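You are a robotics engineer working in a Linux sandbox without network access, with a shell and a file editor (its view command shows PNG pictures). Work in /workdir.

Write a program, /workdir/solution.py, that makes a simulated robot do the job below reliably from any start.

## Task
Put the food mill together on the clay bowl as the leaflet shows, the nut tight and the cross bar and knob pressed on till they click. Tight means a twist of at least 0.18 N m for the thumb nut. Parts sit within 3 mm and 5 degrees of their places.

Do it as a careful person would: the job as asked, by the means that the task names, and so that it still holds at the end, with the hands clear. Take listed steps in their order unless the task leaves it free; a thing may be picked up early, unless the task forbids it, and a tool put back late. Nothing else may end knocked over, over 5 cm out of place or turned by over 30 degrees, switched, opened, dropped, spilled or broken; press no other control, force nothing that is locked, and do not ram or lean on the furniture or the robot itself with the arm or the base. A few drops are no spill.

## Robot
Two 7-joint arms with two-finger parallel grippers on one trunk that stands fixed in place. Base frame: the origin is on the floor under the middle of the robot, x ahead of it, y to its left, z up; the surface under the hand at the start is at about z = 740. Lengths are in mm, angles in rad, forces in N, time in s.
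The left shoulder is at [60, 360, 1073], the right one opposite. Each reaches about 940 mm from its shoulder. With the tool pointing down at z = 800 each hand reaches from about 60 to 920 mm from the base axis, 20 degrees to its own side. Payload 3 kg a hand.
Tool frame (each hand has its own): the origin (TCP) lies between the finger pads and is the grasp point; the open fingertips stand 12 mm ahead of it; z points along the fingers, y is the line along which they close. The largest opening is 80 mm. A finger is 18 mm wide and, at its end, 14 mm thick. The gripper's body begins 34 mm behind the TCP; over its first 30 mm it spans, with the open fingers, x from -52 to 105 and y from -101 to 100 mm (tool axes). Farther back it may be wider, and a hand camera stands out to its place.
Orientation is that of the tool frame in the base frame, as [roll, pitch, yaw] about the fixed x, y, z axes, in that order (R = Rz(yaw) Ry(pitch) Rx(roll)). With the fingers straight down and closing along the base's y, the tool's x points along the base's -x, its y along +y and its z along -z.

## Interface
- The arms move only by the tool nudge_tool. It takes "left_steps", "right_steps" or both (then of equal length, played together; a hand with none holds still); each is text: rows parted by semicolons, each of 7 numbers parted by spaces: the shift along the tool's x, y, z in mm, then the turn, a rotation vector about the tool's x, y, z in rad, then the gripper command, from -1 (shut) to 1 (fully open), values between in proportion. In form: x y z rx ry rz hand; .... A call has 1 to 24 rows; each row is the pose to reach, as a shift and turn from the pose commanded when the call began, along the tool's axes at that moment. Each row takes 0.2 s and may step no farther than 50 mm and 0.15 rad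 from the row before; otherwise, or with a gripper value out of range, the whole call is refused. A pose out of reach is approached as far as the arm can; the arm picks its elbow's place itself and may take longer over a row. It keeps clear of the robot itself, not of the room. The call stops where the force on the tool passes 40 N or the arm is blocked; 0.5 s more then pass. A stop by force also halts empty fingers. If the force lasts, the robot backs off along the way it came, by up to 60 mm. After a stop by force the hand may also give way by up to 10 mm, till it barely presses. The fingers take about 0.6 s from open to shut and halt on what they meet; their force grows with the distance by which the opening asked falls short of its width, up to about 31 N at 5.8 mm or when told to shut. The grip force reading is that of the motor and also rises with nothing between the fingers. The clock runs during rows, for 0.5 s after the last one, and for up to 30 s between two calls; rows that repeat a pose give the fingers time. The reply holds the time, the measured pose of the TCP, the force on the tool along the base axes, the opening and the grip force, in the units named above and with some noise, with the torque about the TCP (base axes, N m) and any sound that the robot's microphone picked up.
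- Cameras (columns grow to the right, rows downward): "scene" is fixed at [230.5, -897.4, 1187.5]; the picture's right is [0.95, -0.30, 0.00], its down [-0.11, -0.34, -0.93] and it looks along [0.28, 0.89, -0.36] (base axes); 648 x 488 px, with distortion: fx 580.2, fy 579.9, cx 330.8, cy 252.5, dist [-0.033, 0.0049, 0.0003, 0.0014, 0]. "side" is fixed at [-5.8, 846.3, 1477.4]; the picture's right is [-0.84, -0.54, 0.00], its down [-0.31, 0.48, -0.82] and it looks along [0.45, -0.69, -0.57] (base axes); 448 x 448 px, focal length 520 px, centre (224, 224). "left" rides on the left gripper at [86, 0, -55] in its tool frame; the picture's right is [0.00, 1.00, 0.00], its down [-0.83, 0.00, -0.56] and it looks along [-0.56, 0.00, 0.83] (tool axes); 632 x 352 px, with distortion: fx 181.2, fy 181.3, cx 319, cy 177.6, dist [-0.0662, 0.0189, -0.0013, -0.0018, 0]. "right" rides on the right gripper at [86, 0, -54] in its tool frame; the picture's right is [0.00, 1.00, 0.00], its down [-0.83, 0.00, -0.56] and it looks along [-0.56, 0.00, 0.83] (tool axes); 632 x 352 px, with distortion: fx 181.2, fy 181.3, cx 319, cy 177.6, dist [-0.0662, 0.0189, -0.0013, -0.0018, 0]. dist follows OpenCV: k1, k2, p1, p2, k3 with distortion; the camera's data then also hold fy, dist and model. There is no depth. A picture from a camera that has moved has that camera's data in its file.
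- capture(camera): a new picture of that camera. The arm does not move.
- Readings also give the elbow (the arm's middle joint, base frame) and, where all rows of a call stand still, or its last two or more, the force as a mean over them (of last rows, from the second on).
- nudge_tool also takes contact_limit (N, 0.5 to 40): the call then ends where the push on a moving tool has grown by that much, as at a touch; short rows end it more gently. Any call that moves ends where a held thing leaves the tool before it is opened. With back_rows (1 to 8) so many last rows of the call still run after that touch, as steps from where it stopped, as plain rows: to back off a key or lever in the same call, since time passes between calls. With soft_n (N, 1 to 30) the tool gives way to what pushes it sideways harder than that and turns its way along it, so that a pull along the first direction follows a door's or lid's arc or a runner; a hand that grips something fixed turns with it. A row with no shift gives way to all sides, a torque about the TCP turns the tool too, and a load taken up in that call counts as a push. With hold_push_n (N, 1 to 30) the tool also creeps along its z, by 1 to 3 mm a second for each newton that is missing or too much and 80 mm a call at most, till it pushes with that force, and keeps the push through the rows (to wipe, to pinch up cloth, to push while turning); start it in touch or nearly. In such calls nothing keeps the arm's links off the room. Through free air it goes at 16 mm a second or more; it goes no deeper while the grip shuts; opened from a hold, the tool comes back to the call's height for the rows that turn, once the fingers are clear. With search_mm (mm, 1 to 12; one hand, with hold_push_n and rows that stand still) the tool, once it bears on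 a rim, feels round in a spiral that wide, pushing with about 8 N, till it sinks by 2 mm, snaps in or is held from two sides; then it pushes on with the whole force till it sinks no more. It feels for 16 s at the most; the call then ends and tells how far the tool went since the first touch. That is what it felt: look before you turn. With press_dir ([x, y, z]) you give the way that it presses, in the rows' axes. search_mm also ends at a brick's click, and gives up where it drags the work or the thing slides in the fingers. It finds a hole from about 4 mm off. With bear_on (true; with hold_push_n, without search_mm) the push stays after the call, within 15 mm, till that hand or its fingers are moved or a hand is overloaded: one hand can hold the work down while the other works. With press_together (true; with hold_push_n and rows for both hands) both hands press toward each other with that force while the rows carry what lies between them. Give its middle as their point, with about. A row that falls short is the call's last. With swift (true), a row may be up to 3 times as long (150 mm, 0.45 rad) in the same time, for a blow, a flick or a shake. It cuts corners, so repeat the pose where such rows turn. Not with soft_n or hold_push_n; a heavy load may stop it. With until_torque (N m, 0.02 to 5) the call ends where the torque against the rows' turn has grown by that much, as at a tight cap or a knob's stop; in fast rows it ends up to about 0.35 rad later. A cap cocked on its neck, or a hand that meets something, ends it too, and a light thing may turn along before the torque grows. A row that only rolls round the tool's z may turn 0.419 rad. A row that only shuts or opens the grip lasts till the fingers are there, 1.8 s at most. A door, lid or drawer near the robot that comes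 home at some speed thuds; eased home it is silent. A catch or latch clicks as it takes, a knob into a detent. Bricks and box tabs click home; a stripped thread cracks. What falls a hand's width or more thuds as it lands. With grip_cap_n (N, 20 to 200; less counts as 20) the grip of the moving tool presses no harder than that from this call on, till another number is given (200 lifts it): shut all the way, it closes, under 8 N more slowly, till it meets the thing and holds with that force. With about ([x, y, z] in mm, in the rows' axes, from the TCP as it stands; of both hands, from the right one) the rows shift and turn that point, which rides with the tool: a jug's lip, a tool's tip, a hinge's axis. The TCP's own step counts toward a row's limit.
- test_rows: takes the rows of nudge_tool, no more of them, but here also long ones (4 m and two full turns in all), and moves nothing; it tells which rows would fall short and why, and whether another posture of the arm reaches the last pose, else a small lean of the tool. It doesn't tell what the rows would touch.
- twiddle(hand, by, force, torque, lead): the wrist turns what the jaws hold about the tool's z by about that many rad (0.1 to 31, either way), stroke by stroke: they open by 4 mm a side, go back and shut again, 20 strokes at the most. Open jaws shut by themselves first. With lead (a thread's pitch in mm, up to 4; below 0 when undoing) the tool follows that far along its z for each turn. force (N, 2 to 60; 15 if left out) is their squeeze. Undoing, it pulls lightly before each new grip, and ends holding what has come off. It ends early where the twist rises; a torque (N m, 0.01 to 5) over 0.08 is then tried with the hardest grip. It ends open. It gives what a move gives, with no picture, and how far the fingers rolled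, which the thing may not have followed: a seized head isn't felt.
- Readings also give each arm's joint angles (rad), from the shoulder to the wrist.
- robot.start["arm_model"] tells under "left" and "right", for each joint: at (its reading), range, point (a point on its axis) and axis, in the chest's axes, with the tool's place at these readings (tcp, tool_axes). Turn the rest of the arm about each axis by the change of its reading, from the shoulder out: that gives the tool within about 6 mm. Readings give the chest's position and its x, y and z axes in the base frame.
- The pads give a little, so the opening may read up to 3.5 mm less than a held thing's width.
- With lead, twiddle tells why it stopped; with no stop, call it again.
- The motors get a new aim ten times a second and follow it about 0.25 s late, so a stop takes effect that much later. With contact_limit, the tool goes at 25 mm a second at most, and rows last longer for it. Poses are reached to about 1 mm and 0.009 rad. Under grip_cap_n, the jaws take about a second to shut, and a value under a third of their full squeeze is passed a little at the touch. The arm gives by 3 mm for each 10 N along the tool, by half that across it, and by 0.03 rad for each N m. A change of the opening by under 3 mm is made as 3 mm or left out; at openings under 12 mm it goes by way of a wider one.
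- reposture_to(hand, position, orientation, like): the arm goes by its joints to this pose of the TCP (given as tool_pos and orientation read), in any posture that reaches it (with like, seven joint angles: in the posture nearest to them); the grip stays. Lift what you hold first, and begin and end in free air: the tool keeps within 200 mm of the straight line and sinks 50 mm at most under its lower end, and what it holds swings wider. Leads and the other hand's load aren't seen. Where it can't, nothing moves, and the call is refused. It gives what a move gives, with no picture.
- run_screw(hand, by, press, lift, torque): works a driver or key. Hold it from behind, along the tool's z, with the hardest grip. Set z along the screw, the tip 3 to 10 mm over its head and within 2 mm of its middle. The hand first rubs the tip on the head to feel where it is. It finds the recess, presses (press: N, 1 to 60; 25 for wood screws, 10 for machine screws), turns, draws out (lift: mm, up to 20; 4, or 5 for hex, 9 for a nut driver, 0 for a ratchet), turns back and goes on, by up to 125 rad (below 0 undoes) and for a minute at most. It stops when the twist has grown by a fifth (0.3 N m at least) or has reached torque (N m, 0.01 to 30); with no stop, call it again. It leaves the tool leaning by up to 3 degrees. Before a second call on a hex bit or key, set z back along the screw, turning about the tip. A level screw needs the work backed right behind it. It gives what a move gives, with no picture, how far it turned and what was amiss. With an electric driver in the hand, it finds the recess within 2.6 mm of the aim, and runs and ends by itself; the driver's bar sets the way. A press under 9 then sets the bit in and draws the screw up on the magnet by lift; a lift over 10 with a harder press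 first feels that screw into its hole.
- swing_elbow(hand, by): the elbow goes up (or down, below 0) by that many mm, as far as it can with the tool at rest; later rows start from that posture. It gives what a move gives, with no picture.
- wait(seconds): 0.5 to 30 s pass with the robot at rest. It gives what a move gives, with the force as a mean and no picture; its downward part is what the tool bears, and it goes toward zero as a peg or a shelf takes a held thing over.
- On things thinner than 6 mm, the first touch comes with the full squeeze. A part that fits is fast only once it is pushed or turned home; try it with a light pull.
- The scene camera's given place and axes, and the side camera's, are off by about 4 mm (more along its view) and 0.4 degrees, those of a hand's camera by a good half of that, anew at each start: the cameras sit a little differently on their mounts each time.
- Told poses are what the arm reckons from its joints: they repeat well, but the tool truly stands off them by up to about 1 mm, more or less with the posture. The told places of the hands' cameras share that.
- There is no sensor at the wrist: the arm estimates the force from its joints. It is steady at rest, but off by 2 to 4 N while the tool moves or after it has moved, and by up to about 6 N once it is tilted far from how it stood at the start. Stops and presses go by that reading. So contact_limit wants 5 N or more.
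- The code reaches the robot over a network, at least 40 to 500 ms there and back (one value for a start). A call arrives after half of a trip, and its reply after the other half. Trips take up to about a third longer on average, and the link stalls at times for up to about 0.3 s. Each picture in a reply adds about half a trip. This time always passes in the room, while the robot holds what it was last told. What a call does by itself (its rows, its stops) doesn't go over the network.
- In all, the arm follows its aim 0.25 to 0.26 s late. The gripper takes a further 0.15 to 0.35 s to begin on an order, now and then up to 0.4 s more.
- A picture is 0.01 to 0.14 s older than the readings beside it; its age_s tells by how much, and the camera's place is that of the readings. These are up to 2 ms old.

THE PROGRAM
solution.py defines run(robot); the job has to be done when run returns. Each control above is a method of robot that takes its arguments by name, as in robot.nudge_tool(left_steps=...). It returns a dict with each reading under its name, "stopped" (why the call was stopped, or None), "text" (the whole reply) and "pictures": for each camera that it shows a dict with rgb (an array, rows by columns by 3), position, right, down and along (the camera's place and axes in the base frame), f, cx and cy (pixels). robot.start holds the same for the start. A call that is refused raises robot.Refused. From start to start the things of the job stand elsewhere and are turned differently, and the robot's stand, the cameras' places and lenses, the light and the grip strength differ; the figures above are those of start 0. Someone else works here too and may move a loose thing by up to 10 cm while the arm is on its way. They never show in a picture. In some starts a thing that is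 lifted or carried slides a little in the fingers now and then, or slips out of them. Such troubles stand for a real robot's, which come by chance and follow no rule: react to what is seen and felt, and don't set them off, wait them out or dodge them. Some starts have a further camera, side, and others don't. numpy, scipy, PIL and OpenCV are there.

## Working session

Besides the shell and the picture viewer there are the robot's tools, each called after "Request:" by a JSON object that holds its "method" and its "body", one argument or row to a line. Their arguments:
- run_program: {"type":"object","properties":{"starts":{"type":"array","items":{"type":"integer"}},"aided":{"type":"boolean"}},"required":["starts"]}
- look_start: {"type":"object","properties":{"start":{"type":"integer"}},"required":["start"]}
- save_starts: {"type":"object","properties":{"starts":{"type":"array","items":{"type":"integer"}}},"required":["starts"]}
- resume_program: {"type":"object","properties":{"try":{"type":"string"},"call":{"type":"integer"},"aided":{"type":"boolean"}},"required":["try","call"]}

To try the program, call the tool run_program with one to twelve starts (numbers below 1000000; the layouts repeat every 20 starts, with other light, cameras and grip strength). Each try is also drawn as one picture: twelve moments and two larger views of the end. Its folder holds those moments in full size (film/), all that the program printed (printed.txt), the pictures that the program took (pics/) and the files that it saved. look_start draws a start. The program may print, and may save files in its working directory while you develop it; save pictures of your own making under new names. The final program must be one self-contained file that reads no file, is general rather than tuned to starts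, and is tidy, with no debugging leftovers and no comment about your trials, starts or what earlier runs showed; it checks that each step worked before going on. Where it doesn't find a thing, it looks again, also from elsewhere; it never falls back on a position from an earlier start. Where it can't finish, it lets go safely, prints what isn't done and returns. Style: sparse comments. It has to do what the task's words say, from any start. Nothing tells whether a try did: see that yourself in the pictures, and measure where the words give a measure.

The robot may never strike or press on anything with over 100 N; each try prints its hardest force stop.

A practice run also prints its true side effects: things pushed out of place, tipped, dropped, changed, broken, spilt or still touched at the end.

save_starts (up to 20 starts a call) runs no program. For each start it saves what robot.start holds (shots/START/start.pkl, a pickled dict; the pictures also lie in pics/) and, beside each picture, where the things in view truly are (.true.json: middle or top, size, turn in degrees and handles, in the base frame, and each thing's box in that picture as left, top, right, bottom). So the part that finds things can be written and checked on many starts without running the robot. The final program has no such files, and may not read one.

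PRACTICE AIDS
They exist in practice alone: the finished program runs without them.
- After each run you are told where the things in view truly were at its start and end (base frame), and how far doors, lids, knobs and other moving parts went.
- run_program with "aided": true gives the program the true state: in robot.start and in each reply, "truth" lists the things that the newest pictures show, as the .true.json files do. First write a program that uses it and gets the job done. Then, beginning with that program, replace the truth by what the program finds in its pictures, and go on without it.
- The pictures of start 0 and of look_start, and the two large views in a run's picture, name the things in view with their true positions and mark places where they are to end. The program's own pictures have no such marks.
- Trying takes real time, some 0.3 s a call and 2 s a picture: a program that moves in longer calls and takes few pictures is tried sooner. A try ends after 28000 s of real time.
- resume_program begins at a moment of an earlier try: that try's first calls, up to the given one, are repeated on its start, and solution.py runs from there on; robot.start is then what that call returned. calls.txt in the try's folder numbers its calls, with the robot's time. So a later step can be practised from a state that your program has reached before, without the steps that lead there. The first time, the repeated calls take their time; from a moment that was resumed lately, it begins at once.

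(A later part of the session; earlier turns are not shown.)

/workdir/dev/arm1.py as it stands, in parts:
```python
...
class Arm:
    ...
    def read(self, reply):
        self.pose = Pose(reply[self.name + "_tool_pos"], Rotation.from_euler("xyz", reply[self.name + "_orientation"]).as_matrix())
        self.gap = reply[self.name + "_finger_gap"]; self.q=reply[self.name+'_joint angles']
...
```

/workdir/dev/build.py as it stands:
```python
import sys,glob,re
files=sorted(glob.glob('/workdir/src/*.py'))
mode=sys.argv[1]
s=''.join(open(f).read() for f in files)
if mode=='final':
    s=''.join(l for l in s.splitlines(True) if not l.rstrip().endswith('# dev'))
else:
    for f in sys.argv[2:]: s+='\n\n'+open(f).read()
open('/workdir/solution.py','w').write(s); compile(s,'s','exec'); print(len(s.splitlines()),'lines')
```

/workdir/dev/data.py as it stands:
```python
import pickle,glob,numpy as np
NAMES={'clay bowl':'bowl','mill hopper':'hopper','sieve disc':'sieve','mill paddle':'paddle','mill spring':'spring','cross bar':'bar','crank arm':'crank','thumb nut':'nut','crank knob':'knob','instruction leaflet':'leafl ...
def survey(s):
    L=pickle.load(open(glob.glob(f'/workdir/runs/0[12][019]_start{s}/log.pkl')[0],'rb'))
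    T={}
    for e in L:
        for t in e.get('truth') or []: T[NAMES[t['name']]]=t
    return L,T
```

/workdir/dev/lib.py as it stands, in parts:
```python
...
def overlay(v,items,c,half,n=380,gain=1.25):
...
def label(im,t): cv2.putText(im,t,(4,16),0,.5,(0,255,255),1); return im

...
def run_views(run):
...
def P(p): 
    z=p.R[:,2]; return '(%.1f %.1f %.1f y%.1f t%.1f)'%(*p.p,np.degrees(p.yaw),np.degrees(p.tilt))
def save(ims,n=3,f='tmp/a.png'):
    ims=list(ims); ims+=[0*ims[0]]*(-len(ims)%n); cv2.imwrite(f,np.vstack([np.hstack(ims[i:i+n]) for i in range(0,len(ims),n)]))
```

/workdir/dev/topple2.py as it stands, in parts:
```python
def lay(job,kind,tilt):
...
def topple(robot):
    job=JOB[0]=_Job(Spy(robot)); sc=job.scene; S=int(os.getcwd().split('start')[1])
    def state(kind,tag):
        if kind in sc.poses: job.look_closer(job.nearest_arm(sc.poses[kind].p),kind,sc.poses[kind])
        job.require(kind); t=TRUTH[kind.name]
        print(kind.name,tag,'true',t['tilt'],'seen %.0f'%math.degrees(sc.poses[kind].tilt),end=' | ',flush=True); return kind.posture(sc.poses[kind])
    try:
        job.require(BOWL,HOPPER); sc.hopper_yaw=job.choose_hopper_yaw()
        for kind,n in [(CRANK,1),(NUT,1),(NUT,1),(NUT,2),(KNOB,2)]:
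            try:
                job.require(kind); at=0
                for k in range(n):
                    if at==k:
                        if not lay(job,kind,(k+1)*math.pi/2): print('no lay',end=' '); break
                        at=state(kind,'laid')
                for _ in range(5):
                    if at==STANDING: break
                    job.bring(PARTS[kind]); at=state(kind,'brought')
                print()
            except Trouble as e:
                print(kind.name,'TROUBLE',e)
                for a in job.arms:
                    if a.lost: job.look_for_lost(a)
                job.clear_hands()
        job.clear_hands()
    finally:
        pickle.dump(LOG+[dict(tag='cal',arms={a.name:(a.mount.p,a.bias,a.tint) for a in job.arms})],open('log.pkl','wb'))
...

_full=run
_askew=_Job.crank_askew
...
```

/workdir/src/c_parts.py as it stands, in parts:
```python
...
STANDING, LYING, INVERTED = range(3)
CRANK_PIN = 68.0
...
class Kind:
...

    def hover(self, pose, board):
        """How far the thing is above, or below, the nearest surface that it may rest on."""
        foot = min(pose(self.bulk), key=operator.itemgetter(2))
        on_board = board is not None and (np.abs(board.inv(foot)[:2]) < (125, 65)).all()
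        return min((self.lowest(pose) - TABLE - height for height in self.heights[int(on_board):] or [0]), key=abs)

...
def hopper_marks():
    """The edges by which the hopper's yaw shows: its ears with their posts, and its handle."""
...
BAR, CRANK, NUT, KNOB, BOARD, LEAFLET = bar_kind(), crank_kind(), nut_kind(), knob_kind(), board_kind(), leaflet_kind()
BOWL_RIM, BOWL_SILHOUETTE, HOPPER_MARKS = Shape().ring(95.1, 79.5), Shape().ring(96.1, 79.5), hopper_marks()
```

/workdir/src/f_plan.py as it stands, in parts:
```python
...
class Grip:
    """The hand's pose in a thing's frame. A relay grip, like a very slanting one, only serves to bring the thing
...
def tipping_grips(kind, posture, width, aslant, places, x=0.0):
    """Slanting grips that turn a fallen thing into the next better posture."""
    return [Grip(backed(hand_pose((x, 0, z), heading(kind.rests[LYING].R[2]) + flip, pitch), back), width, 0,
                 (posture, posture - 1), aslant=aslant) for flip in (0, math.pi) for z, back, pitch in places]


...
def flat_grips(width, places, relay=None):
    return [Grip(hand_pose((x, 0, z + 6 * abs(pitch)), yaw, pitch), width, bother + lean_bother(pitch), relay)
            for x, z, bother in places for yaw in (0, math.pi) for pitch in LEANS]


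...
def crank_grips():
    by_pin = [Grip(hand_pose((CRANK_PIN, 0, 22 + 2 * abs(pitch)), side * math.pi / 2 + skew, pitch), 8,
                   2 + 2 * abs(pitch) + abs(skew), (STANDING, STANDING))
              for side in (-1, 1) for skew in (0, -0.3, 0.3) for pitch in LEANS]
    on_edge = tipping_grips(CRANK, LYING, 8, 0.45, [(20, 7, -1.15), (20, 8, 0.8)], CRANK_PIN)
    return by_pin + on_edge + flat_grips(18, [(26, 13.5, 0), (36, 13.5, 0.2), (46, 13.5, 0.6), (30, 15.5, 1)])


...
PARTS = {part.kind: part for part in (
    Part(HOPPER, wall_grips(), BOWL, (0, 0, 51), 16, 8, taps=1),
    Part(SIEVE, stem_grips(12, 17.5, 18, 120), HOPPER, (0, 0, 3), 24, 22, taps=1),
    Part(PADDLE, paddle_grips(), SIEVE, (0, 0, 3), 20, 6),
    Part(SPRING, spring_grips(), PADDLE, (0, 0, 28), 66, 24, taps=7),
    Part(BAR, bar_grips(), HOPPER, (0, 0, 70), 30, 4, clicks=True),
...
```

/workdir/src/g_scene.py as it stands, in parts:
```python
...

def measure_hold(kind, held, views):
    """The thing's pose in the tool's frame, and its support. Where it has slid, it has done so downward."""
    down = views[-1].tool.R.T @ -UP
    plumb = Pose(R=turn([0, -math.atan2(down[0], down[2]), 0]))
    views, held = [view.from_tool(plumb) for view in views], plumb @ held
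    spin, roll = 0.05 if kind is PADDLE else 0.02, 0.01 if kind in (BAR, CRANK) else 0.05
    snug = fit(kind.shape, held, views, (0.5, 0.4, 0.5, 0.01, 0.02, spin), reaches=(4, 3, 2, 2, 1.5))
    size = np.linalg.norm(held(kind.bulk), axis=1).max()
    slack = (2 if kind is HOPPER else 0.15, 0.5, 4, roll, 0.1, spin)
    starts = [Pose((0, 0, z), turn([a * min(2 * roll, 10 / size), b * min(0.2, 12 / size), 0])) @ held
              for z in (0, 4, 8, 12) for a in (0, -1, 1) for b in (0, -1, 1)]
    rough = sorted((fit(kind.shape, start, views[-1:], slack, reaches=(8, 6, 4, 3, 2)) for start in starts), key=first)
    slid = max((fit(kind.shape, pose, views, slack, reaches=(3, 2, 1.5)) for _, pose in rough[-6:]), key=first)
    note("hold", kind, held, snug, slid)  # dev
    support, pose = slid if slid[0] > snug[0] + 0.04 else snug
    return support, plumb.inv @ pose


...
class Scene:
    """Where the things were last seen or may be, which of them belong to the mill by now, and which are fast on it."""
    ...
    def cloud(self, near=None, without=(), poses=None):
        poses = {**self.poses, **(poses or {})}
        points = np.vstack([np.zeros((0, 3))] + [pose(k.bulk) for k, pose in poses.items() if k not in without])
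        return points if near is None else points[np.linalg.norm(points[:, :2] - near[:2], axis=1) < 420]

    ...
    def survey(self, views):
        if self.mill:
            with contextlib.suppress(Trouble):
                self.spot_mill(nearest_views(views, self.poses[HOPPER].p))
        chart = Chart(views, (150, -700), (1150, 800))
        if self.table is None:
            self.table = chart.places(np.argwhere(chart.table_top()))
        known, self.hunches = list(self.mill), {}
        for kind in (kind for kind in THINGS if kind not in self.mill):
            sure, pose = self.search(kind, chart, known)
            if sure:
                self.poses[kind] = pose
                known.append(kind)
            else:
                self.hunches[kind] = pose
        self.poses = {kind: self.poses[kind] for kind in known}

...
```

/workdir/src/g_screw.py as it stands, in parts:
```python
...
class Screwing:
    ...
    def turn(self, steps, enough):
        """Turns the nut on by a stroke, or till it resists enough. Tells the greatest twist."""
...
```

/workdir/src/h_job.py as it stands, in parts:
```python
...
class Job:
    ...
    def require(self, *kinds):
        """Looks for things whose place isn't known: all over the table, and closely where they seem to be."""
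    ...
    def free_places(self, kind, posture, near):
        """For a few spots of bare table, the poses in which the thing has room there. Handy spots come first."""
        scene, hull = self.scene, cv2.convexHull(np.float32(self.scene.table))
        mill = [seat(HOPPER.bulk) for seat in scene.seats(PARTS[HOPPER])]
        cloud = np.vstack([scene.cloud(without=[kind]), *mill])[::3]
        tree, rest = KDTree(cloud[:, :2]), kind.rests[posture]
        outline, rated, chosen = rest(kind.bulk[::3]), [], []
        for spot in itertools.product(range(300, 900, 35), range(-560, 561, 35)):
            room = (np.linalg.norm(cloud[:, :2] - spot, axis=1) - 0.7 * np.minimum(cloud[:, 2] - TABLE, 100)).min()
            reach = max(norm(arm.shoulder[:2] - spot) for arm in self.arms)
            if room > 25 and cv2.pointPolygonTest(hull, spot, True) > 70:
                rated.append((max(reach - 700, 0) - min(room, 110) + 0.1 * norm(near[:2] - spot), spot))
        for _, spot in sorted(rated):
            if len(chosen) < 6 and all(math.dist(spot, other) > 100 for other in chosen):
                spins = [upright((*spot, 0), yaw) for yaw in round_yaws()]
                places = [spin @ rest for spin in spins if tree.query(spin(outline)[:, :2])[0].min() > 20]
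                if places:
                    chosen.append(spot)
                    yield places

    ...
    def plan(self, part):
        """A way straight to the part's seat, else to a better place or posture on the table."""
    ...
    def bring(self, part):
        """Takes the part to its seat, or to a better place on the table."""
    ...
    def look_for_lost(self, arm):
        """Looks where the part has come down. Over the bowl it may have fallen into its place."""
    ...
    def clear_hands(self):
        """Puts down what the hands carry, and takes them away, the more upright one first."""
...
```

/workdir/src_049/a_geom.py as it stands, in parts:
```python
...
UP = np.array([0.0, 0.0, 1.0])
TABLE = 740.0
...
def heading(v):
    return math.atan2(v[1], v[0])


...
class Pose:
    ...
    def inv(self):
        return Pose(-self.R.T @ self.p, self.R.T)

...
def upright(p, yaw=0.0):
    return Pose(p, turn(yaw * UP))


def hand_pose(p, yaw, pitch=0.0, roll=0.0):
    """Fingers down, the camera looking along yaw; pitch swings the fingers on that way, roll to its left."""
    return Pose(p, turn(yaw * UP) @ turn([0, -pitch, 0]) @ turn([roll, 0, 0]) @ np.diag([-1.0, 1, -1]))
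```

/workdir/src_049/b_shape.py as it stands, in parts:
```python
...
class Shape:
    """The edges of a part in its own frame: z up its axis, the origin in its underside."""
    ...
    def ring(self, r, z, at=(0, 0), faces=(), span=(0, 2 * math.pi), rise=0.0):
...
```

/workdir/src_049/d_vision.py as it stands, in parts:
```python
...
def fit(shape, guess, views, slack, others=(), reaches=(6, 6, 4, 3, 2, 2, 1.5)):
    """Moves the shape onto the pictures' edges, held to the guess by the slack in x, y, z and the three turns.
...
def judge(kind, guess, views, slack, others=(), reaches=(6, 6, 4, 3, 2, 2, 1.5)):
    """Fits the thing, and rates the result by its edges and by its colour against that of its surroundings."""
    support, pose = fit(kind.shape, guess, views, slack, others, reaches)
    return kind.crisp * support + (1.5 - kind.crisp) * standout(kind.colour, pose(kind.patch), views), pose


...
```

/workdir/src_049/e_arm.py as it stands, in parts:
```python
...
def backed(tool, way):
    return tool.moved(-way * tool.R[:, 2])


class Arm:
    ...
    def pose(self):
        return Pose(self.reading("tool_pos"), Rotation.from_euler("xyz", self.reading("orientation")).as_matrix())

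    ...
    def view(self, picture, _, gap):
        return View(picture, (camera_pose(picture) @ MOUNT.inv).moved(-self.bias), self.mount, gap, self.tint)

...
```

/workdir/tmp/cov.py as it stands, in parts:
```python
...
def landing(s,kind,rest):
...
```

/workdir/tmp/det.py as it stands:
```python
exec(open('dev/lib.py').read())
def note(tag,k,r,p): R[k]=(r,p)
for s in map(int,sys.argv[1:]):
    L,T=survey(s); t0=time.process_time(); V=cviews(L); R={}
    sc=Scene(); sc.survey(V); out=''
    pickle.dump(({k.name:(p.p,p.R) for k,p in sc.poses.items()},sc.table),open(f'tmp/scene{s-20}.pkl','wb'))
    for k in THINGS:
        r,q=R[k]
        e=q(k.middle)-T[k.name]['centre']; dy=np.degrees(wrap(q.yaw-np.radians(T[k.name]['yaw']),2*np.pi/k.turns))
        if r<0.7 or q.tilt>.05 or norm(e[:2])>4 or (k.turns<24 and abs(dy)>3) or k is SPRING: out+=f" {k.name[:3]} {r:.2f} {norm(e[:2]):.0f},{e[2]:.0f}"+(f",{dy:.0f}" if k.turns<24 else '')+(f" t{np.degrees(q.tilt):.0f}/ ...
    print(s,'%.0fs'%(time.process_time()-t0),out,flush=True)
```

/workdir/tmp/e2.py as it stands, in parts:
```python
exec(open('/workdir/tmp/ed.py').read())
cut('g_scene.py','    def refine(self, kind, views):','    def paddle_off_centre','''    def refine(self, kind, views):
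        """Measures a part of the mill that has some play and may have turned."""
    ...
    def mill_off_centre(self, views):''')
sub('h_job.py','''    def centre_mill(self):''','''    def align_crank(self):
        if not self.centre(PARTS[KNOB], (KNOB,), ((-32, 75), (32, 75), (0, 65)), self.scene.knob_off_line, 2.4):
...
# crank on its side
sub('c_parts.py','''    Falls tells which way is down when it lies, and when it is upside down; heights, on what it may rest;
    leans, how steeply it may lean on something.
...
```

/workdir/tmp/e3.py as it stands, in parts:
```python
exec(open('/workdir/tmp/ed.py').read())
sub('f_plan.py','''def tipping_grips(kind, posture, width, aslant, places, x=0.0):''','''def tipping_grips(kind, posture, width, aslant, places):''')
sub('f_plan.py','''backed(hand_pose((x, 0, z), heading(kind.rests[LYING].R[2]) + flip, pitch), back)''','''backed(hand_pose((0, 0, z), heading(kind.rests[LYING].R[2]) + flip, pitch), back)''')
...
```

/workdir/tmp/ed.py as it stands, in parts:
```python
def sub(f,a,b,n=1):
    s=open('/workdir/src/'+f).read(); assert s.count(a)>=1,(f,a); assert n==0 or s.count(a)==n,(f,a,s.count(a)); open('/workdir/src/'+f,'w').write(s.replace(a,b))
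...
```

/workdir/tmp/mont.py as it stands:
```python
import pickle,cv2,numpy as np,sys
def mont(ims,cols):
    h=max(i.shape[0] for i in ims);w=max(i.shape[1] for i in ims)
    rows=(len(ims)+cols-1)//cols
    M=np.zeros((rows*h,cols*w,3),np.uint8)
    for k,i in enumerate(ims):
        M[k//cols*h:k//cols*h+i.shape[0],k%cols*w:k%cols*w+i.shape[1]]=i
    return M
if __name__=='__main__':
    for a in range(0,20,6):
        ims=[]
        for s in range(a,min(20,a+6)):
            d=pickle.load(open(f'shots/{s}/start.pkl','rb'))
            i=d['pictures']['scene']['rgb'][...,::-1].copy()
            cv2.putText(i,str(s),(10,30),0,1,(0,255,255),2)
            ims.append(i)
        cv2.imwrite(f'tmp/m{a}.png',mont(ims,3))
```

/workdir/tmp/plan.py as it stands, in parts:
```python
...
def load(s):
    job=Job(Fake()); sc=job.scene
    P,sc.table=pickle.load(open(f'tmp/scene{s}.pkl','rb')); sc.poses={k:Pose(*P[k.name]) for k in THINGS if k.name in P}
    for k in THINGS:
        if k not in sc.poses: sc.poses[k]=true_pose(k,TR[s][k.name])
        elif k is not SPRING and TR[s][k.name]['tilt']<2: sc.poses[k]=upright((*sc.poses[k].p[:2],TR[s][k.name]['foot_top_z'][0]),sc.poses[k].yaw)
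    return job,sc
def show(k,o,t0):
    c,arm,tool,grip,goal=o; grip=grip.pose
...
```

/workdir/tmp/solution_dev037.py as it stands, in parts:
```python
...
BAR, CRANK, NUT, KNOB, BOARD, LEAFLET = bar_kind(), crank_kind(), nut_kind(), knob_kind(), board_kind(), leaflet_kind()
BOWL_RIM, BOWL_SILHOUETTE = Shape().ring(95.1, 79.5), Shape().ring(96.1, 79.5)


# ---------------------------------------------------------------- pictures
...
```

```bash
cd /workdir && python3 - <<'E'
exec(open('tmp/ed.py').read())
sub('g_scene.py','''def measure_hold(''','''def by_collar(pose, views):
    """The nut fits almost as well end for end, so its collar is looked for on the face that shows."""
    reverse = fit(NUT.shape, pose @ Pose(17 * UP, turn([math.pi, 0, 0])), views, (2, 2, 2, 0.05, 0.05, 0.05))[1]
    shown, hidden = sorted((pose, reverse), key=lambda twin: sum(twin.inv(view.pose.p)[2] for view in views))
    support, _ = fit(NUT_COLLAR, shown, views, (0.5, 0.5, 0.5, 0.01, 0.01, 0.01), [(NUT.shape, shown)], (2, 1.5))
    note("collar", NUT, support, shown is pose)  # dev
    return shown if support > (0.15 if shown is pose else 0.28) else hidden


def measure_hold(''')
sub('g_scene.py','''        self.poses[kind] = pose
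        return judge(''','''        self.poses[kind] = by_collar(pose, views) if kind is NUT else pose
        return judge(''')
sub('c_parts.py','''BOWL_RIM, BOWL_SILHOUETTE, HOPPER_MARKS = Shape().ring(95.1, 79.5), Shape().ring(96.1, 79.5), hopper_marks()
''','''BOWL_RIM, BOWL_SILHOUETTE = Shape().ring(95.1, 79.5), Shape().ring(96.1, 79.5)
HOPPER_MARKS, NUT_COLLAR = hopper_marks(), Shape().ring(7.5, 0)
''')
sub('f_plan.py','''    on_edge = tipping_grips(CRANK, LYING, 8, 0.45, [(20, 7, -1.15), (20, 8, 0.8)], CRANK_PIN)
    return by_pin + on_edge + flat_grips(18, [(26, 13.5, 0), (36, 13.5, 0.2), (46, 13.5, 0.6), (30, 15.5, 1)])
''','''    on_edge = [Grip(backed(hand_pose((x, 0, 3.75), yaw, 0, side * math.pi / 2), 4.5), 7.5, 0, (LYING, LYING))
               for x in (28, 42) for yaw in (0, math.pi) for side in (-1, 1)]
    return (flat_grips(18, [(26, 13.5, 0), (36, 13.5, 0.2), (46, 13.5, 0.6), (30, 15.5, 1)]) + by_pin + on_edge
            + tipping_grips(CRANK, LYING, 8, 0.45, [(20, 7, -1.15), (20, 8, 0.8)], CRANK_PIN))
''')
sub('h_job.py','''        tree, rest = KDTree(cloud[:, :2]), kind.rests[posture]
''','''        tree, rest = KDTree(cloud[:, :2]), kind.rest_like(scene.poses[kind], posture)
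''')
sub('c_parts.py','''    def hover(self, pose, board):''','''    def rest_like(self, pose, posture):
        """The rest in that posture; of two ways to lie, the one with the same side up."""
        rests = [self.rests[posture]] + self.leans * (posture == LYING)
        return max(rests, key=lambda rest: rest.R[2] @ pose.R[2])

    def hover(self, pose, board):''')
s=open('dev/topple2.py').read()
a=s.index("        for kind,n in [(CRANK"); b=s.index("        job.clear_hands()\n    finally")
s=s[:a]+'''        for kind,n in [(CRANK,1),(NUT,2),(NUT,1),(KNOB,2)]:
            try:
                job.require(kind); at=state(kind,'start')
                for _ in range(3):
                    if at!=0: break
                    if not lay(job,kind,math.pi/2): print('no lay',end=' '); break
                    at=state(kind,'laid')
                if n==2 and at==1:
                    true=PARTS[kind]; p=sc.poses[kind]; _spot=Scene.spot
                    for _ in range(2):
                        if at!=1: break
                        q=sc.poses[kind]; H=2*kind.middle[2]+4*(kind is NUT)
                        sc.poses[kind]=q@Pose(H*UP,turn([math.pi,0,0]))
                        if kind is KNOB: sc.poses[kind]=upright((*q(kind.middle)[:2],0),heading(-q.R[:,2])-heading(kind.rests[1].R[:,2]))@kind.rests[1]
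                        Scene.spot=lambda *a: True
                        try: job.bring(true)
                        finally: Scene.spot=_spot
                        at=state(kind,'wrong')
                for _ in range(5):
                    if at==STANDING: break
                    job.bring(PARTS[kind]); at=state(kind,'brought')
                print()
            except Trouble as e:
                print(kind.name,'TROUBLE',e)
                for a in job.arms:
                    if a.lost: job.look_for_lost(a)
                job.clear_hands()
'''+s[b:s.index('_full=run')]+'\nrun=topple\n'
open('dev/topple3.py','w').write(s)
E
cat > tmp/nu3.py <<'E'
exec(open('dev/lib.py').read())
def note(t,k,s,same): print('  %.2f %s'%(s,same),end='')
for run in sys.argv[1:]:
    R=run_views(run); L=pickle.load(open(f'runs/{run}/log.pkl','rb'))
    for e in L:
        if e['tag']=='note' and e['a'][0]=='search' and e['a'][1]=='nut' and e['a'][3] is not None:
            n=e['n']; pose=Pose(*e['a'][3]); D=[d for d in R if n-6<=d['n']<=n][-3:]
            if D[-1]['p'][2]>1000 or e['a'][2]<.52: continue
            q=by_collar(pose,[d['v'] for d in D]); print(' ',run,n,P(pose),'->',P(q) if q is not pose else '')
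E
python3 tmp/nu3.py 053_start56 051_start69 052_start92 052_start95 & 
cat > tmp/cr.py <<'E'
import sys
src=open('tmp/cov.py').read().split('for a in sys.argv[3:]')[0]; exec(src)
for it in range(8):
    job,sc,out=landing(it,CRANK,1)
    if it%2: p=sc.poses[CRANK]; sc.poses[CRANK]=upright((*p(CRANK.middle)[:2],p(CRANK.bulk)[:,2].min()-TABLE),p.yaw)@CRANK.leans[0]
    try:
        for _ in range(4):
            t0=time.process_time(); o=job.plan(PARTS[CRANK]); sc.poses[CRANK]=o.goal; out+=show(CRANK,o,t0)+'t%.0f'%np.degrees(o.goal.tilt)
            if o.goal.p[2]>770: break
    except Trouble as e: out+=' FAIL'
    print(out,flush=True)
E
python3 tmp/cr.py 1; wait
```

```text
0 (584.1 -41.3 751.3 y152.8 t90.0)  room 12 mill 147 FAIL
  0.01 False  053_start56 55 (662.0 -326.5 739.8 y-0.0 t0.1) -> 
  0.13 False  053_start56 74 (342.6 -33.7 742.0 y0.0 t16.7) -> 
  0.11 False  053_start56 80 (342.3 -34.5 742.1 y-0.0 t14.1) -> 
  0.34 True  053_start56 102 (355.8 212.9 752.1 y114.9 t89.8) -> 
  0.48 False  053_start56 111 (372.3 221.0 752.2 y-64.7 t90.2) -> (355.3 213.0 751.9 y-64.7 t87.3)
  0.58 False  053_start56 118 (372.2 221.4 752.1 y-66.0 t90.3) -> (355.0 213.8 751.8 y-66.6 t89.2)
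  0.39 False  053_start56 139 (509.0 -276.3 739.0 y-0.0 t0.0) -> (508.9 -276.4 754.7 y-114.6 t176.8)
  0.46 False  053_start56 145 (508.9 -276.3 739.0 y0.0 t0.1) -> (508.9 -276.4 754.9 y-131.1 t177.7)
  0.00 False  051_start69 88 (620.2 -250.6 739.5 y0.0 t0.0) -> 
  0.24 True  051_start69 108 (579.7 -175.0 751.8 y171.1 t90.1) -> 
  0.06 False  052_start92 293 (560.2 -284.1 740.3 y0.0 t0.1) -> 
  0.08 False  052_start95 271 (633.1 -415.2 740.2 y-0.0 t0.3) -> 
1 (373.0 220.8 751.3 y-165.7 t90.0)  room 49 mill 189 craR p-1.1>tab(9,13s)t0 craL(2)t0
2 (678.5 -54.0 751.3 y175.1 t90.0)  room 1 mill 134 FAIL
3 (534.7 130.3 751.3 y58.0 t90.0)  room 22 mill 138 craL p-1.1>tab(7,10s)t0 craL(2)t0
4 (761.4 -263.7 751.3 y-138.7 t90.0)  room 8 mill 454 craR p-1.1>tab(6,11s)t0 craL(2)t0
5 (444.5 -102.4 758.3 y-176.1 t90.0) ON room 24 mill 244 craR p-1.1>tab(6,10s)t0 craL(2)t0
6 (662.3 -78.8 751.3 y-51.3 t90.0)  room 1 mill 136 craR p0.8>tab(11,10s)t0 craL(2)t0
7 (501.3 -116.4 758.3 y-28.2 t90.0) ON room 5 mill 315 craL p-1.1>tab(7,9s)t0 craL(3)t0
```

```bash
cd /workdir && python3 dev/build.py dev dev/hooks.py dev/topple3.py
```

```text
2182 lines
```

Request:
{"method": "run_program", "body": {
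  "starts": [56,68,61,72,78],
  "aided": true
}}

```text
start 56: the program ran to its end; ended at 290 s after 146 calls; force stops 0; side effects: none; picture: runs/054_start56/film.png
truly, at the start (base frame, mm): clay bowl middle [551.0, 23.0, 781.0], turned -175.0 degrees; mill hopper middle [458.0, 345.0, 780.0], turned 8.0 degrees; sieve disc middle [352.0, 22.0, 750.0], turned 115.0 degrees; mill paddle middle [564.0, -209.0, 786.0], turned 163.0 degrees; mill spring middle [285.0, -235.0, 757.0], turned 119.0 degrees; crank arm middle [487.0, -447.0, 753.0], turned -9.0 degrees; cross bar middle [440.0, -215.0, 759.0], turned -90.0 degrees; thumb nut middle [662.0, -327.0, 747.0], turned -139.0 degrees; crank knob middle [579.0, -378.0, 759.0], turned -38.0 degrees; wide drying board middle [400.0, -235.0, 748.0], turned -90.0 degrees; instruction leaflet middle [809.0, -276.0, 873.0], turned -87.0 degrees
truly, at the end (base frame, mm): clay bowl middle [551.0, 23.0, 781.0], turned -175.0 degrees; mill hopper middle [458.0, 345.0, 780.0], turned 8.0 degrees; sieve disc middle [352.0, 22.0, 750.0], turned 115.0 degrees; mill paddle middle [564.0, -209.0, 786.0], turned 163.0 degrees; mill spring middle [285.0, -235.0, 757.0], turned 119.0 degrees; crank arm middle [309.0, -96.0, 748.0], turned 12.0 degrees; cross bar middle [440.0, -215.0, 759.0], turned -90.0 degrees; thumb nut middle [662.0, -327.0, 747.0], turned -139.0 degrees; crank knob middle [557.0, -296.0, 755.0], turned 128.0 degrees
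crank start true 0 seen 0 | crank laid true 138 seen 0 | crank TROUBLE something is in the way to the crank
nut start true 0 seen 0 | no lay 
nut start true 0 seen 0 | no lay 
knob start true 0 seen 0 | knob laid true 81 seen 81 | knob TROUBLE the fingers missed the knob

start 68: the program ran to its end; ended at 892 s after 400 calls; force stops 0; side effects: none; picture: runs/054_start68/film.png
truly, at the start (base frame, mm): clay bowl middle [580.0, 38.0, 781.0], turned -82.0 degrees; mill hopper middle [677.0, 359.0, 780.0], turned 159.0 degrees; sieve disc middle [412.0, 270.0, 750.0], turned -91.0 degrees; mill paddle middle [621.0, -184.0, 786.0], turned 19.0 degrees; mill spring middle [346.0, -168.0, 757.0], turned 44.0 degrees; crank arm middle [353.0, 109.0, 753.0], turned -1.0 degrees; cross bar middle [490.0, -215.0, 759.0], turned -90.0 degrees; thumb nut middle [342.0, -286.0, 747.0], turned -114.0 degrees; crank knob middle [570.0, -314.0, 759.0], turned -135.0 degrees; wide drying board middle [450.0, -235.0, 748.0], turned -90.0 degrees; instruction leaflet middle [817.0, -329.0, 873.0], turned -92.0 degrees
truly, at the end (base frame, mm): clay bowl middle [580.0, 38.0, 781.0], turned -82.0 degrees; mill hopper middle [677.0, 359.0, 780.0], turned 159.0 degrees; sieve disc middle [412.0, 270.0, 750.0], turned -91.0 degrees; mill paddle middle [621.0, -184.0, 786.0], turned 19.0 degrees; mill spring middle [346.0, -168.0, 757.0], turned 44.0 degrees; crank arm middle [405.0, -39.0, 753.0], turned 176.0 degrees; cross bar middle [490.0, -215.0, 759.0], turned -90.0 degrees; thumb nut middle [407.0, 139.0, 747.0], turned -38.0 degrees; crank knob middle [455.0, 160.0, 755.0], turned -112.0 degrees
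crank start true 0 seen 0 | crank laid true 90 seen 91 | crank brought true 90 seen 90 | crank brought true 0 seen 0 | 
nut start true 0 seen 0 | nut laid true 90 seen 90 | nut wrong true 180 seen 180 | nut brought true 90 seen 90 | nut brought true 0 seen 0 | 
nut start true 0 seen 0 | nut laid true 0 seen 180 | nut brought true 90 seen 90 | nut brought true 90 seen 90 | nut brought true 0 seen 0 | 
knob start true 0 seen 0 | knob laid true 80 seen 81 | knob TROUBLE the fingers missed the knob

start 61: the program ran to its end; ended at 265 s after 108 calls; force stops 0; side effects: none; picture: runs/054_start61/film.png
truly, at the start (base frame, mm): clay bowl middle [524.0, 185.0, 781.0], turned -94.0 degrees; mill hopper middle [593.0, 486.0, 780.0], turned -148.0 degrees; sieve disc middle [330.0, 330.0, 750.0], turned -91.0 degrees; mill paddle middle [551.0, -16.0, 786.0], turned 107.0 degrees; mill spring middle [335.0, 148.0, 757.0], turned -89.0 degrees; crank arm middle [301.0, 210.0, 753.0], turned -26.0 degrees; cross bar middle [415.0, -85.0, 759.0], turned -97.0 degrees; thumb nut middle [638.0, -147.0, 747.0], turned 99.0 degrees; crank knob middle [550.0, -222.0, 759.0], turned 24.0 degrees; instruction leaflet middle [820.0, -144.0, 873.0], turned -89.0 degrees; wide drying board middle [373.0, -100.0, 748.0], turned -97.0 degrees
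truly, at the end (base frame, mm): clay bowl middle [524.0, 185.0, 781.0], turned -94.0 degrees; mill hopper middle [593.0, 486.0, 780.0], turned -148.0 degrees; sieve disc middle [330.0, 330.0, 750.0], turned -91.0 degrees; mill paddle middle [551.0, -16.0, 786.0], turned 107.0 degrees; mill spring middle [335.0, 148.0, 757.0], turned -89.0 degrees; crank arm middle [301.0, 210.0, 753.0], turned -26.0 degrees; cross bar middle [415.0, -85.0, 759.0], turned -97.0 degrees; thumb nut middle [638.0, -147.0, 747.0], turned 99.0 degrees; crank knob middle [518.0, -161.0, 755.0], turned 166.0 degrees
crank start true 0 seen 0 | no lay 
nut start true 0 seen 0 | no lay 
nut start true 0 seen 0 | no lay 
knob start true 0 seen 0 | knob laid true 81 seen 81 | knob TROUBLE the fingers missed the knob

start 72: the program ran to its end; ended at 400 s after 197 calls; force stops 0; side effects: none; picture: runs/054_start72/film.png
truly, at the start (base frame, mm): clay bowl middle [550.0, 130.0, 781.0], turned -90.0 degrees; mill hopper middle [672.0, 424.0, 780.0], turned -138.0 degrees; sieve disc middle [413.0, 368.0, 750.0], turned -81.0 degrees; mill paddle middle [623.0, -78.0, 786.0], turned -6.0 degrees; mill spring middle [640.0, -292.0, 757.0], turned 54.0 degrees; crank arm middle [368.0, -17.0, 760.0], turned 44.0 degrees; cross bar middle [478.0, -118.0, 759.0], turned -91.0 degrees; thumb nut middle [561.0, -283.0, 747.0], turned 71.0 degrees; crank knob middle [672.0, -192.0, 759.0], turned 61.0 degrees; wide drying board middle [438.0, -138.0, 748.0], turned -91.0 degrees; instruction leaflet middle [839.0, -238.0, 873.0], turned -81.0 degrees
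truly, at the end (base frame, mm): clay bowl middle [550.0, 130.0, 781.0], turned -90.0 degrees; mill hopper middle [672.0, 424.0, 780.0], turned -138.0 degrees; sieve disc middle [413.0, 368.0, 750.0], turned -81.0 degrees; mill paddle middle [623.0, -78.0, 786.0], turned -6.0 degrees; mill spring middle [640.0, -292.0, 757.0], turned 54.0 degrees; crank arm middle [368.0, -17.0, 760.0], turned 44.0 degrees; cross bar middle [478.0, -119.0, 759.0], turned -91.0 degrees; thumb nut middle [407.0, 247.0, 747.0], turned 97.0 degrees; crank knob middle [389.0, -381.0, 755.0], turned 58.0 degrees
crank start true 0 seen 0 | no lay 
nut start true 0 seen 0 | nut TROUBLE the fingers missed the nut
nut start true 0 seen 0 | nut laid true 180 seen 178 | nut brought true 90 seen 90 | nut brought true 0 seen 0 | 
knob start true 0 seen 0 | knob laid true 81 seen 81 | knob TROUBLE the fingers missed the knob

start 78: the program ran to its end; ended at 581 s after 250 calls; force stops 0; side effects: none; picture: runs/054_start78/film.png
truly, at the start (base frame, mm): clay bowl middle [495.0, 221.0, 781.0], turned 13.0 degrees; mill hopper middle [688.0, 567.0, 780.0], turned -92.0 degrees; sieve disc middle [694.0, 253.0, 750.0], turned -158.0 degrees; mill paddle middle [691.0, 48.0, 786.0], turned -95.0 degrees; mill spring middle [442.0, -85.0, 764.0], turned 164.0 degrees; crank arm middle [591.0, -274.0, 753.0], turned -107.0 degrees; cross bar middle [549.0, -45.0, 759.0], turned -93.0 degrees; thumb nut middle [695.0, -108.0, 747.0], turned 64.0 degrees; crank knob middle [460.0, -265.0, 759.0], turned 105.0 degrees; wide drying board middle [508.0, -63.0, 748.0], turned -93.0 degrees; instruction leaflet middle [913.0, -100.0, 873.0], turned -93.0 degrees
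truly, at the end (base frame, mm): clay bowl middle [495.0, 221.0, 781.0], turned 13.0 degrees; mill hopper middle [688.0, 567.0, 780.0], turned -92.0 degrees; sieve disc middle [694.0, 253.0, 750.0], turned -158.0 degrees; mill paddle middle [691.0, 48.0, 786.0], turned -95.0 degrees; mill spring middle [442.0, -85.0, 764.0], turned 164.0 degrees; crank arm middle [518.0, -307.0, 753.0], turned 77.0 degrees; cross bar middle [549.0, -45.0, 759.0], turned -93.0 degrees; thumb nut middle [684.0, -279.0, 747.0], turned -8.0 degrees; crank knob middle [436.0, -234.0, 755.0], turned -140.0 degrees
crank start true 0 seen 0 | crank TROUBLE the crank slipped out of the fingers
nut start true 0 seen 0 | nut TROUBLE the nut slipped out of the fingers
nut start true 0 seen 0 | nut laid true 0 seen 0 | nut laid true 180 seen 177 | nut brought true 90 seen 90 | nut brought true 0 seen 0 | 
knob start true 0 seen 0 | knob laid true 80 seen 81 | knob TROUBLE the fingers missed the knob
```

```bash
cd /workdir && grep -h -e collar runs/054_start*/log.txt | cut -c1-100; cat > tmp/nu.py <<'E'
exec(open('dev/lib.py').read())
R=run_views('054_start68'); L=pickle.load(open('runs/054_start68/log.pkl','rb')); ims=[]
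for e in L:
    if e['tag']=='note' and e['a'][:2]==['search','nut'] and e['n']>30:
        n=e['n']; pose=Pose(*e['a'][3]); D=[d for d in R if n-5<=d['n']<=n]
        t=D[-1]['T'].get('nut')
        ims+=[label(overlay(D[-1]['v'],[],pose(NUT.middle),26,n=220),'%d t%.0f true %s'%(n,np.degrees(pose.tilt),t and t['tilt']))]
save(ims,6)
E
python3 tmp/nu.py
```

```text
 171.1 #77 collar nut 0.01 False  TRUE(662.0 -327.0 740 y-139 t0)
 177.7 #83 collar nut 0.00 False  TRUE(662.0 -327.0 740 y-139 t0)
 184.9 #89 collar nut 0.01 False  TRUE(662.0 -327.0 740 y-139 t0)
 191.5 #95 collar nut 0.01 False  TRUE(662.0 -327.0 740 y-139 t0)
 109.7 #40 collar nut 0.00 False  TRUE(638.0 -147.0 740 y99 t0)
 118.4 #46 collar nut 0.00 False  TRUE(638.0 -147.0 740 y99 t0)
 128.4 #52 collar nut 0.00 False  TRUE(638.0 -147.0 740 y99 t0)
 137.0 #58 collar nut 0.00 False  TRUE(638.0 -147.0 740 y99 t0)
 257.0 #110 collar nut 0.05 False  TRUE(342.0 -286.0 740 y-114 t0)
 266.5 #116 collar nut 0.02 False  TRUE(342.0 -286.0 740 y-114 t0)
 309.8 #135 collar nut 0.13 False  TRUE(401.0 136.0 735 y-28 t90)
 377.0 #166 collar nut 0.33 True  TRUE(405.0 139.0 740 y97 t180)
 396.1 #175 collar nut 0.46 True  TRUE(405.0 139.0 740 y97 t180)
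 443.3 #197 collar nut 0.07 False  TRUE(404.0 136.0 735 y-29 t90)
 460.6 #205 collar nut 0.55 True  TRUE(404.0 136.0 735 y-29 t90)
 498.3 #224 collar nut 0.02 False  TRUE(408.0 142.0 740 y-37 t0)
 506.8 #230 collar nut 0.03 False  TRUE(408.0 142.0 740 y-37 t0)
 515.3 #236 collar nut 0.02 False  TRUE(408.0 142.0 740 y-37 t0)
 569.3 #258 collar nut 0.35 True  TRUE(408.0 142.0 740 y-37 t0)
 600.1 #269 collar nut 0.61 True  TRUE(408.0 142.0 740 y-37 t0)
 649.0 #291 collar nut 0.38 True  TRUE(411.0 141.0 735 y151 t90)
 663.1 #298 collar nut 0.38 True  TRUE(411.0 141.0 735 y151 t90)
 693.4 #315 collar nut 0.04 False  TRUE(405.0 139.0 735 y118 t90)
 712.4 #323 collar nut 0.50 True  TRUE(405.0 139.0 735 y118 t90)
 764.8 #346 collar nut 0.05 False  TRUE(407.0 139.0 740 y-38 t0)
  99.8 #40 collar nut 0.02 False  TRUE(561.0 -283.0 740 y71 t0)
 107.0 #46 collar nut 0.00 False  TRUE(561.0 -283.0 740 y71 t0)
 148.8 #65 collar nut 0.07 False  TRUE(629.0 -240.0 740 y82 t0)
 155.9 #71 collar nut 0.01 False  TRUE(629.0 -240.0 740 y82 t0)
 198.7 #92 collar nut 0.28 False  TRUE(543.0 -162.0 740 y-71 t180)
 215.6 #100 collar nut 0.60 True  TRUE(543.0 -162.0 740 y-71 t180)
 258.1 #122 collar nut 0.10 False  TRUE(407.0 -354.0 735 y30 t90)
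 280.0 #131 collar nut 0.16 False  TRUE(407.0 -354.0 735 y30 t90)
 320.1 #152 collar nut 0.03 False  TRUE(407.0 247.0 740 y97 t0)
 161.6 #62 collar nut 0.01 False  TRUE(695.0 -108.0 740 y64 t0)
 170.1 #68 collar nut 0.00 False  TRUE(695.0 -108.0 740 y64 t0)
 200.2 #83 collar nut 0.00 False  TRUE(695.0 -107.0 740 y59 t0)
 220.3 #92 collar nut 0.01 False  TRUE(695.0 -107.0 740 y59 t0)
 228.8 #98 collar nut 0.00 False  TRUE(695.0 -107.0 740 y59 t0)
 273.9 #116 collar nut 0.09 False  TRUE(600.0 -133.0 740 y35 t0)
 282.7 #122 collar nut 0.01 False  TRUE(600.0 -133.0 740 y35 t0)
 331.0 #141 collar nut 0.51 False  TRUE(670.0 -157.0 740 y122 t180)
 360.1 #151 collar nut 0.61 True  TRUE(670.0 -157.0 740 y122 t180)
 402.2 #171 collar nut 0.43 True  TRUE(686.0 -171.0 735 y27 t90)
 422.0 #179 collar nut 0.21 False  TRUE(686.0 -171.0 735 y27 t90)
 462.8 #199 collar nut 0.02 False  TRUE(684.0 -279.0 740 y-8 t0)
```

View /workdir/tmp/a.png

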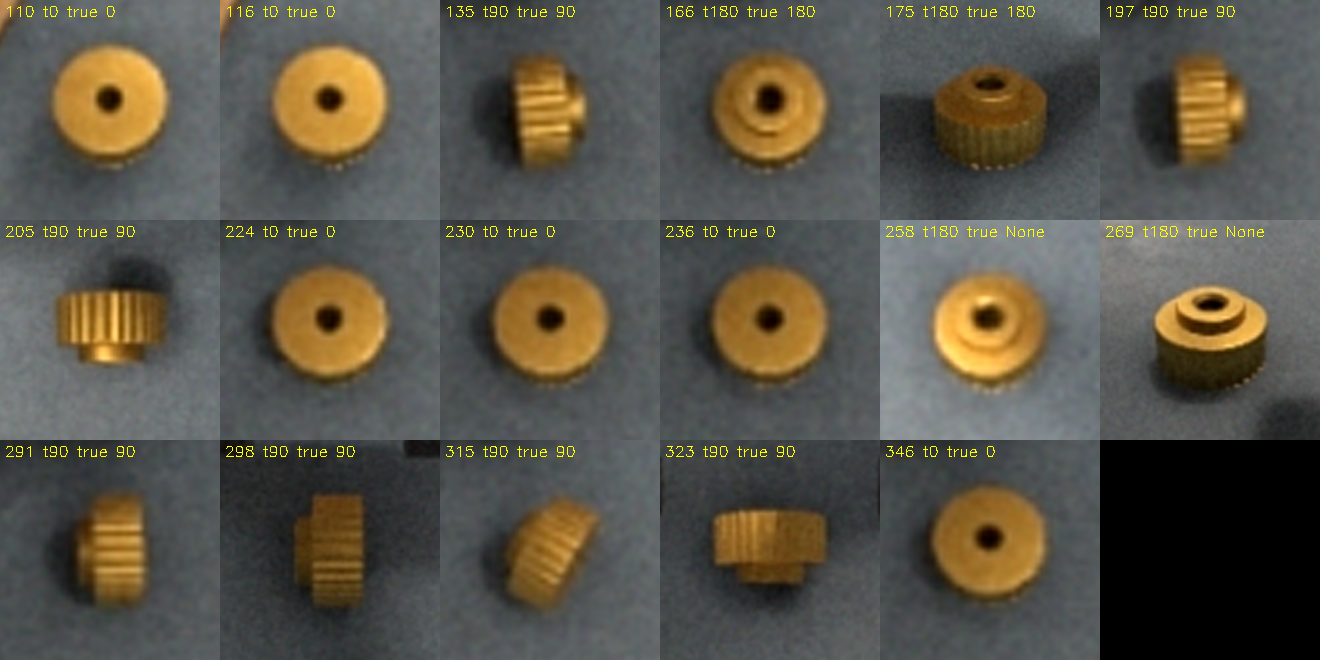

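```bash
cd /workdir && python3 dev/build.py final && awk 'length>120' solution.py; python3 -m pyflakes solution.py 2>&1 | head; grep -n -i 'note(\|log_call\|# dev\|truth\|open(\|pickle' solution.py; python3 - <<'E'
import ast,re,collections
s=open('solution.py').read(); t=ast.parse(s)
names=[n.name for n in ast.walk(t) if isinstance(n,(ast.FunctionDef,ast.ClassDef))]+[x.id for n in t.body if isinstance(n,ast.Assign) for tg in n.targets for x in ast.walk(tg) if isinstance(x,ast.Name)]+[(a.asname or a.name) for n in t.body if isinstance(n,(ast.Import,ast.ImportFrom)) for a in n.names]
print('used once:',[n for n in set(names) if len(re.findall(r'\b'+n+r'\b',s))<2])
E
sed -n 1,32p solution.py; (python3 tmp/det.py 24 25 35 & python3 tmp/det.py 27 33 34; wait); rm -rf src_055; cp -r src src_055
```

```text
2052 lines
python3.13: No module named pyflakes
used once: ['__matmul__', '__call__']
"""Assembles the food mill on the clay bowl. Lengths in mm, angles in rad, forces in N."""
import collections
import contextlib
import copy
import functools
import itertools
import math
import operator

import cv2
import numpy as np
from scipy import ndimage
from scipy.spatial import KDTree
from scipy.spatial.transform import Rotation

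UP = np.array([0.0, 0.0, 1.0])
TABLE = 740.0
first = operator.itemgetter(0)


# ---------------------------------------------------------------- geometry

def vec(*values):
    return np.array(values, float)


def unit(v):
    return v / np.maximum(np.linalg.norm(v, axis=-1, keepdims=True), 1e-9)


def norm(v):
    return float(np.linalg.norm(v))
27 32s  cra 0.89 1,0,0 t7/7| spr 0.94 2,1|
24 32s  spr 0.60 1,-0 t90/90|
33 32s  pad 0.62 2,1,0| cra 0.82 6,-6,-0| spr 0.81 2,1|
25 32s  spr 0.80 0,1|
34 32s  cra 0.94 2,-1,-0 t11/9| spr 0.94 2,0|
35 32s  nut 0.38 411,-0| cra 0.96 0,-1,-1 t11/12| spr 0.77 1,1|
```

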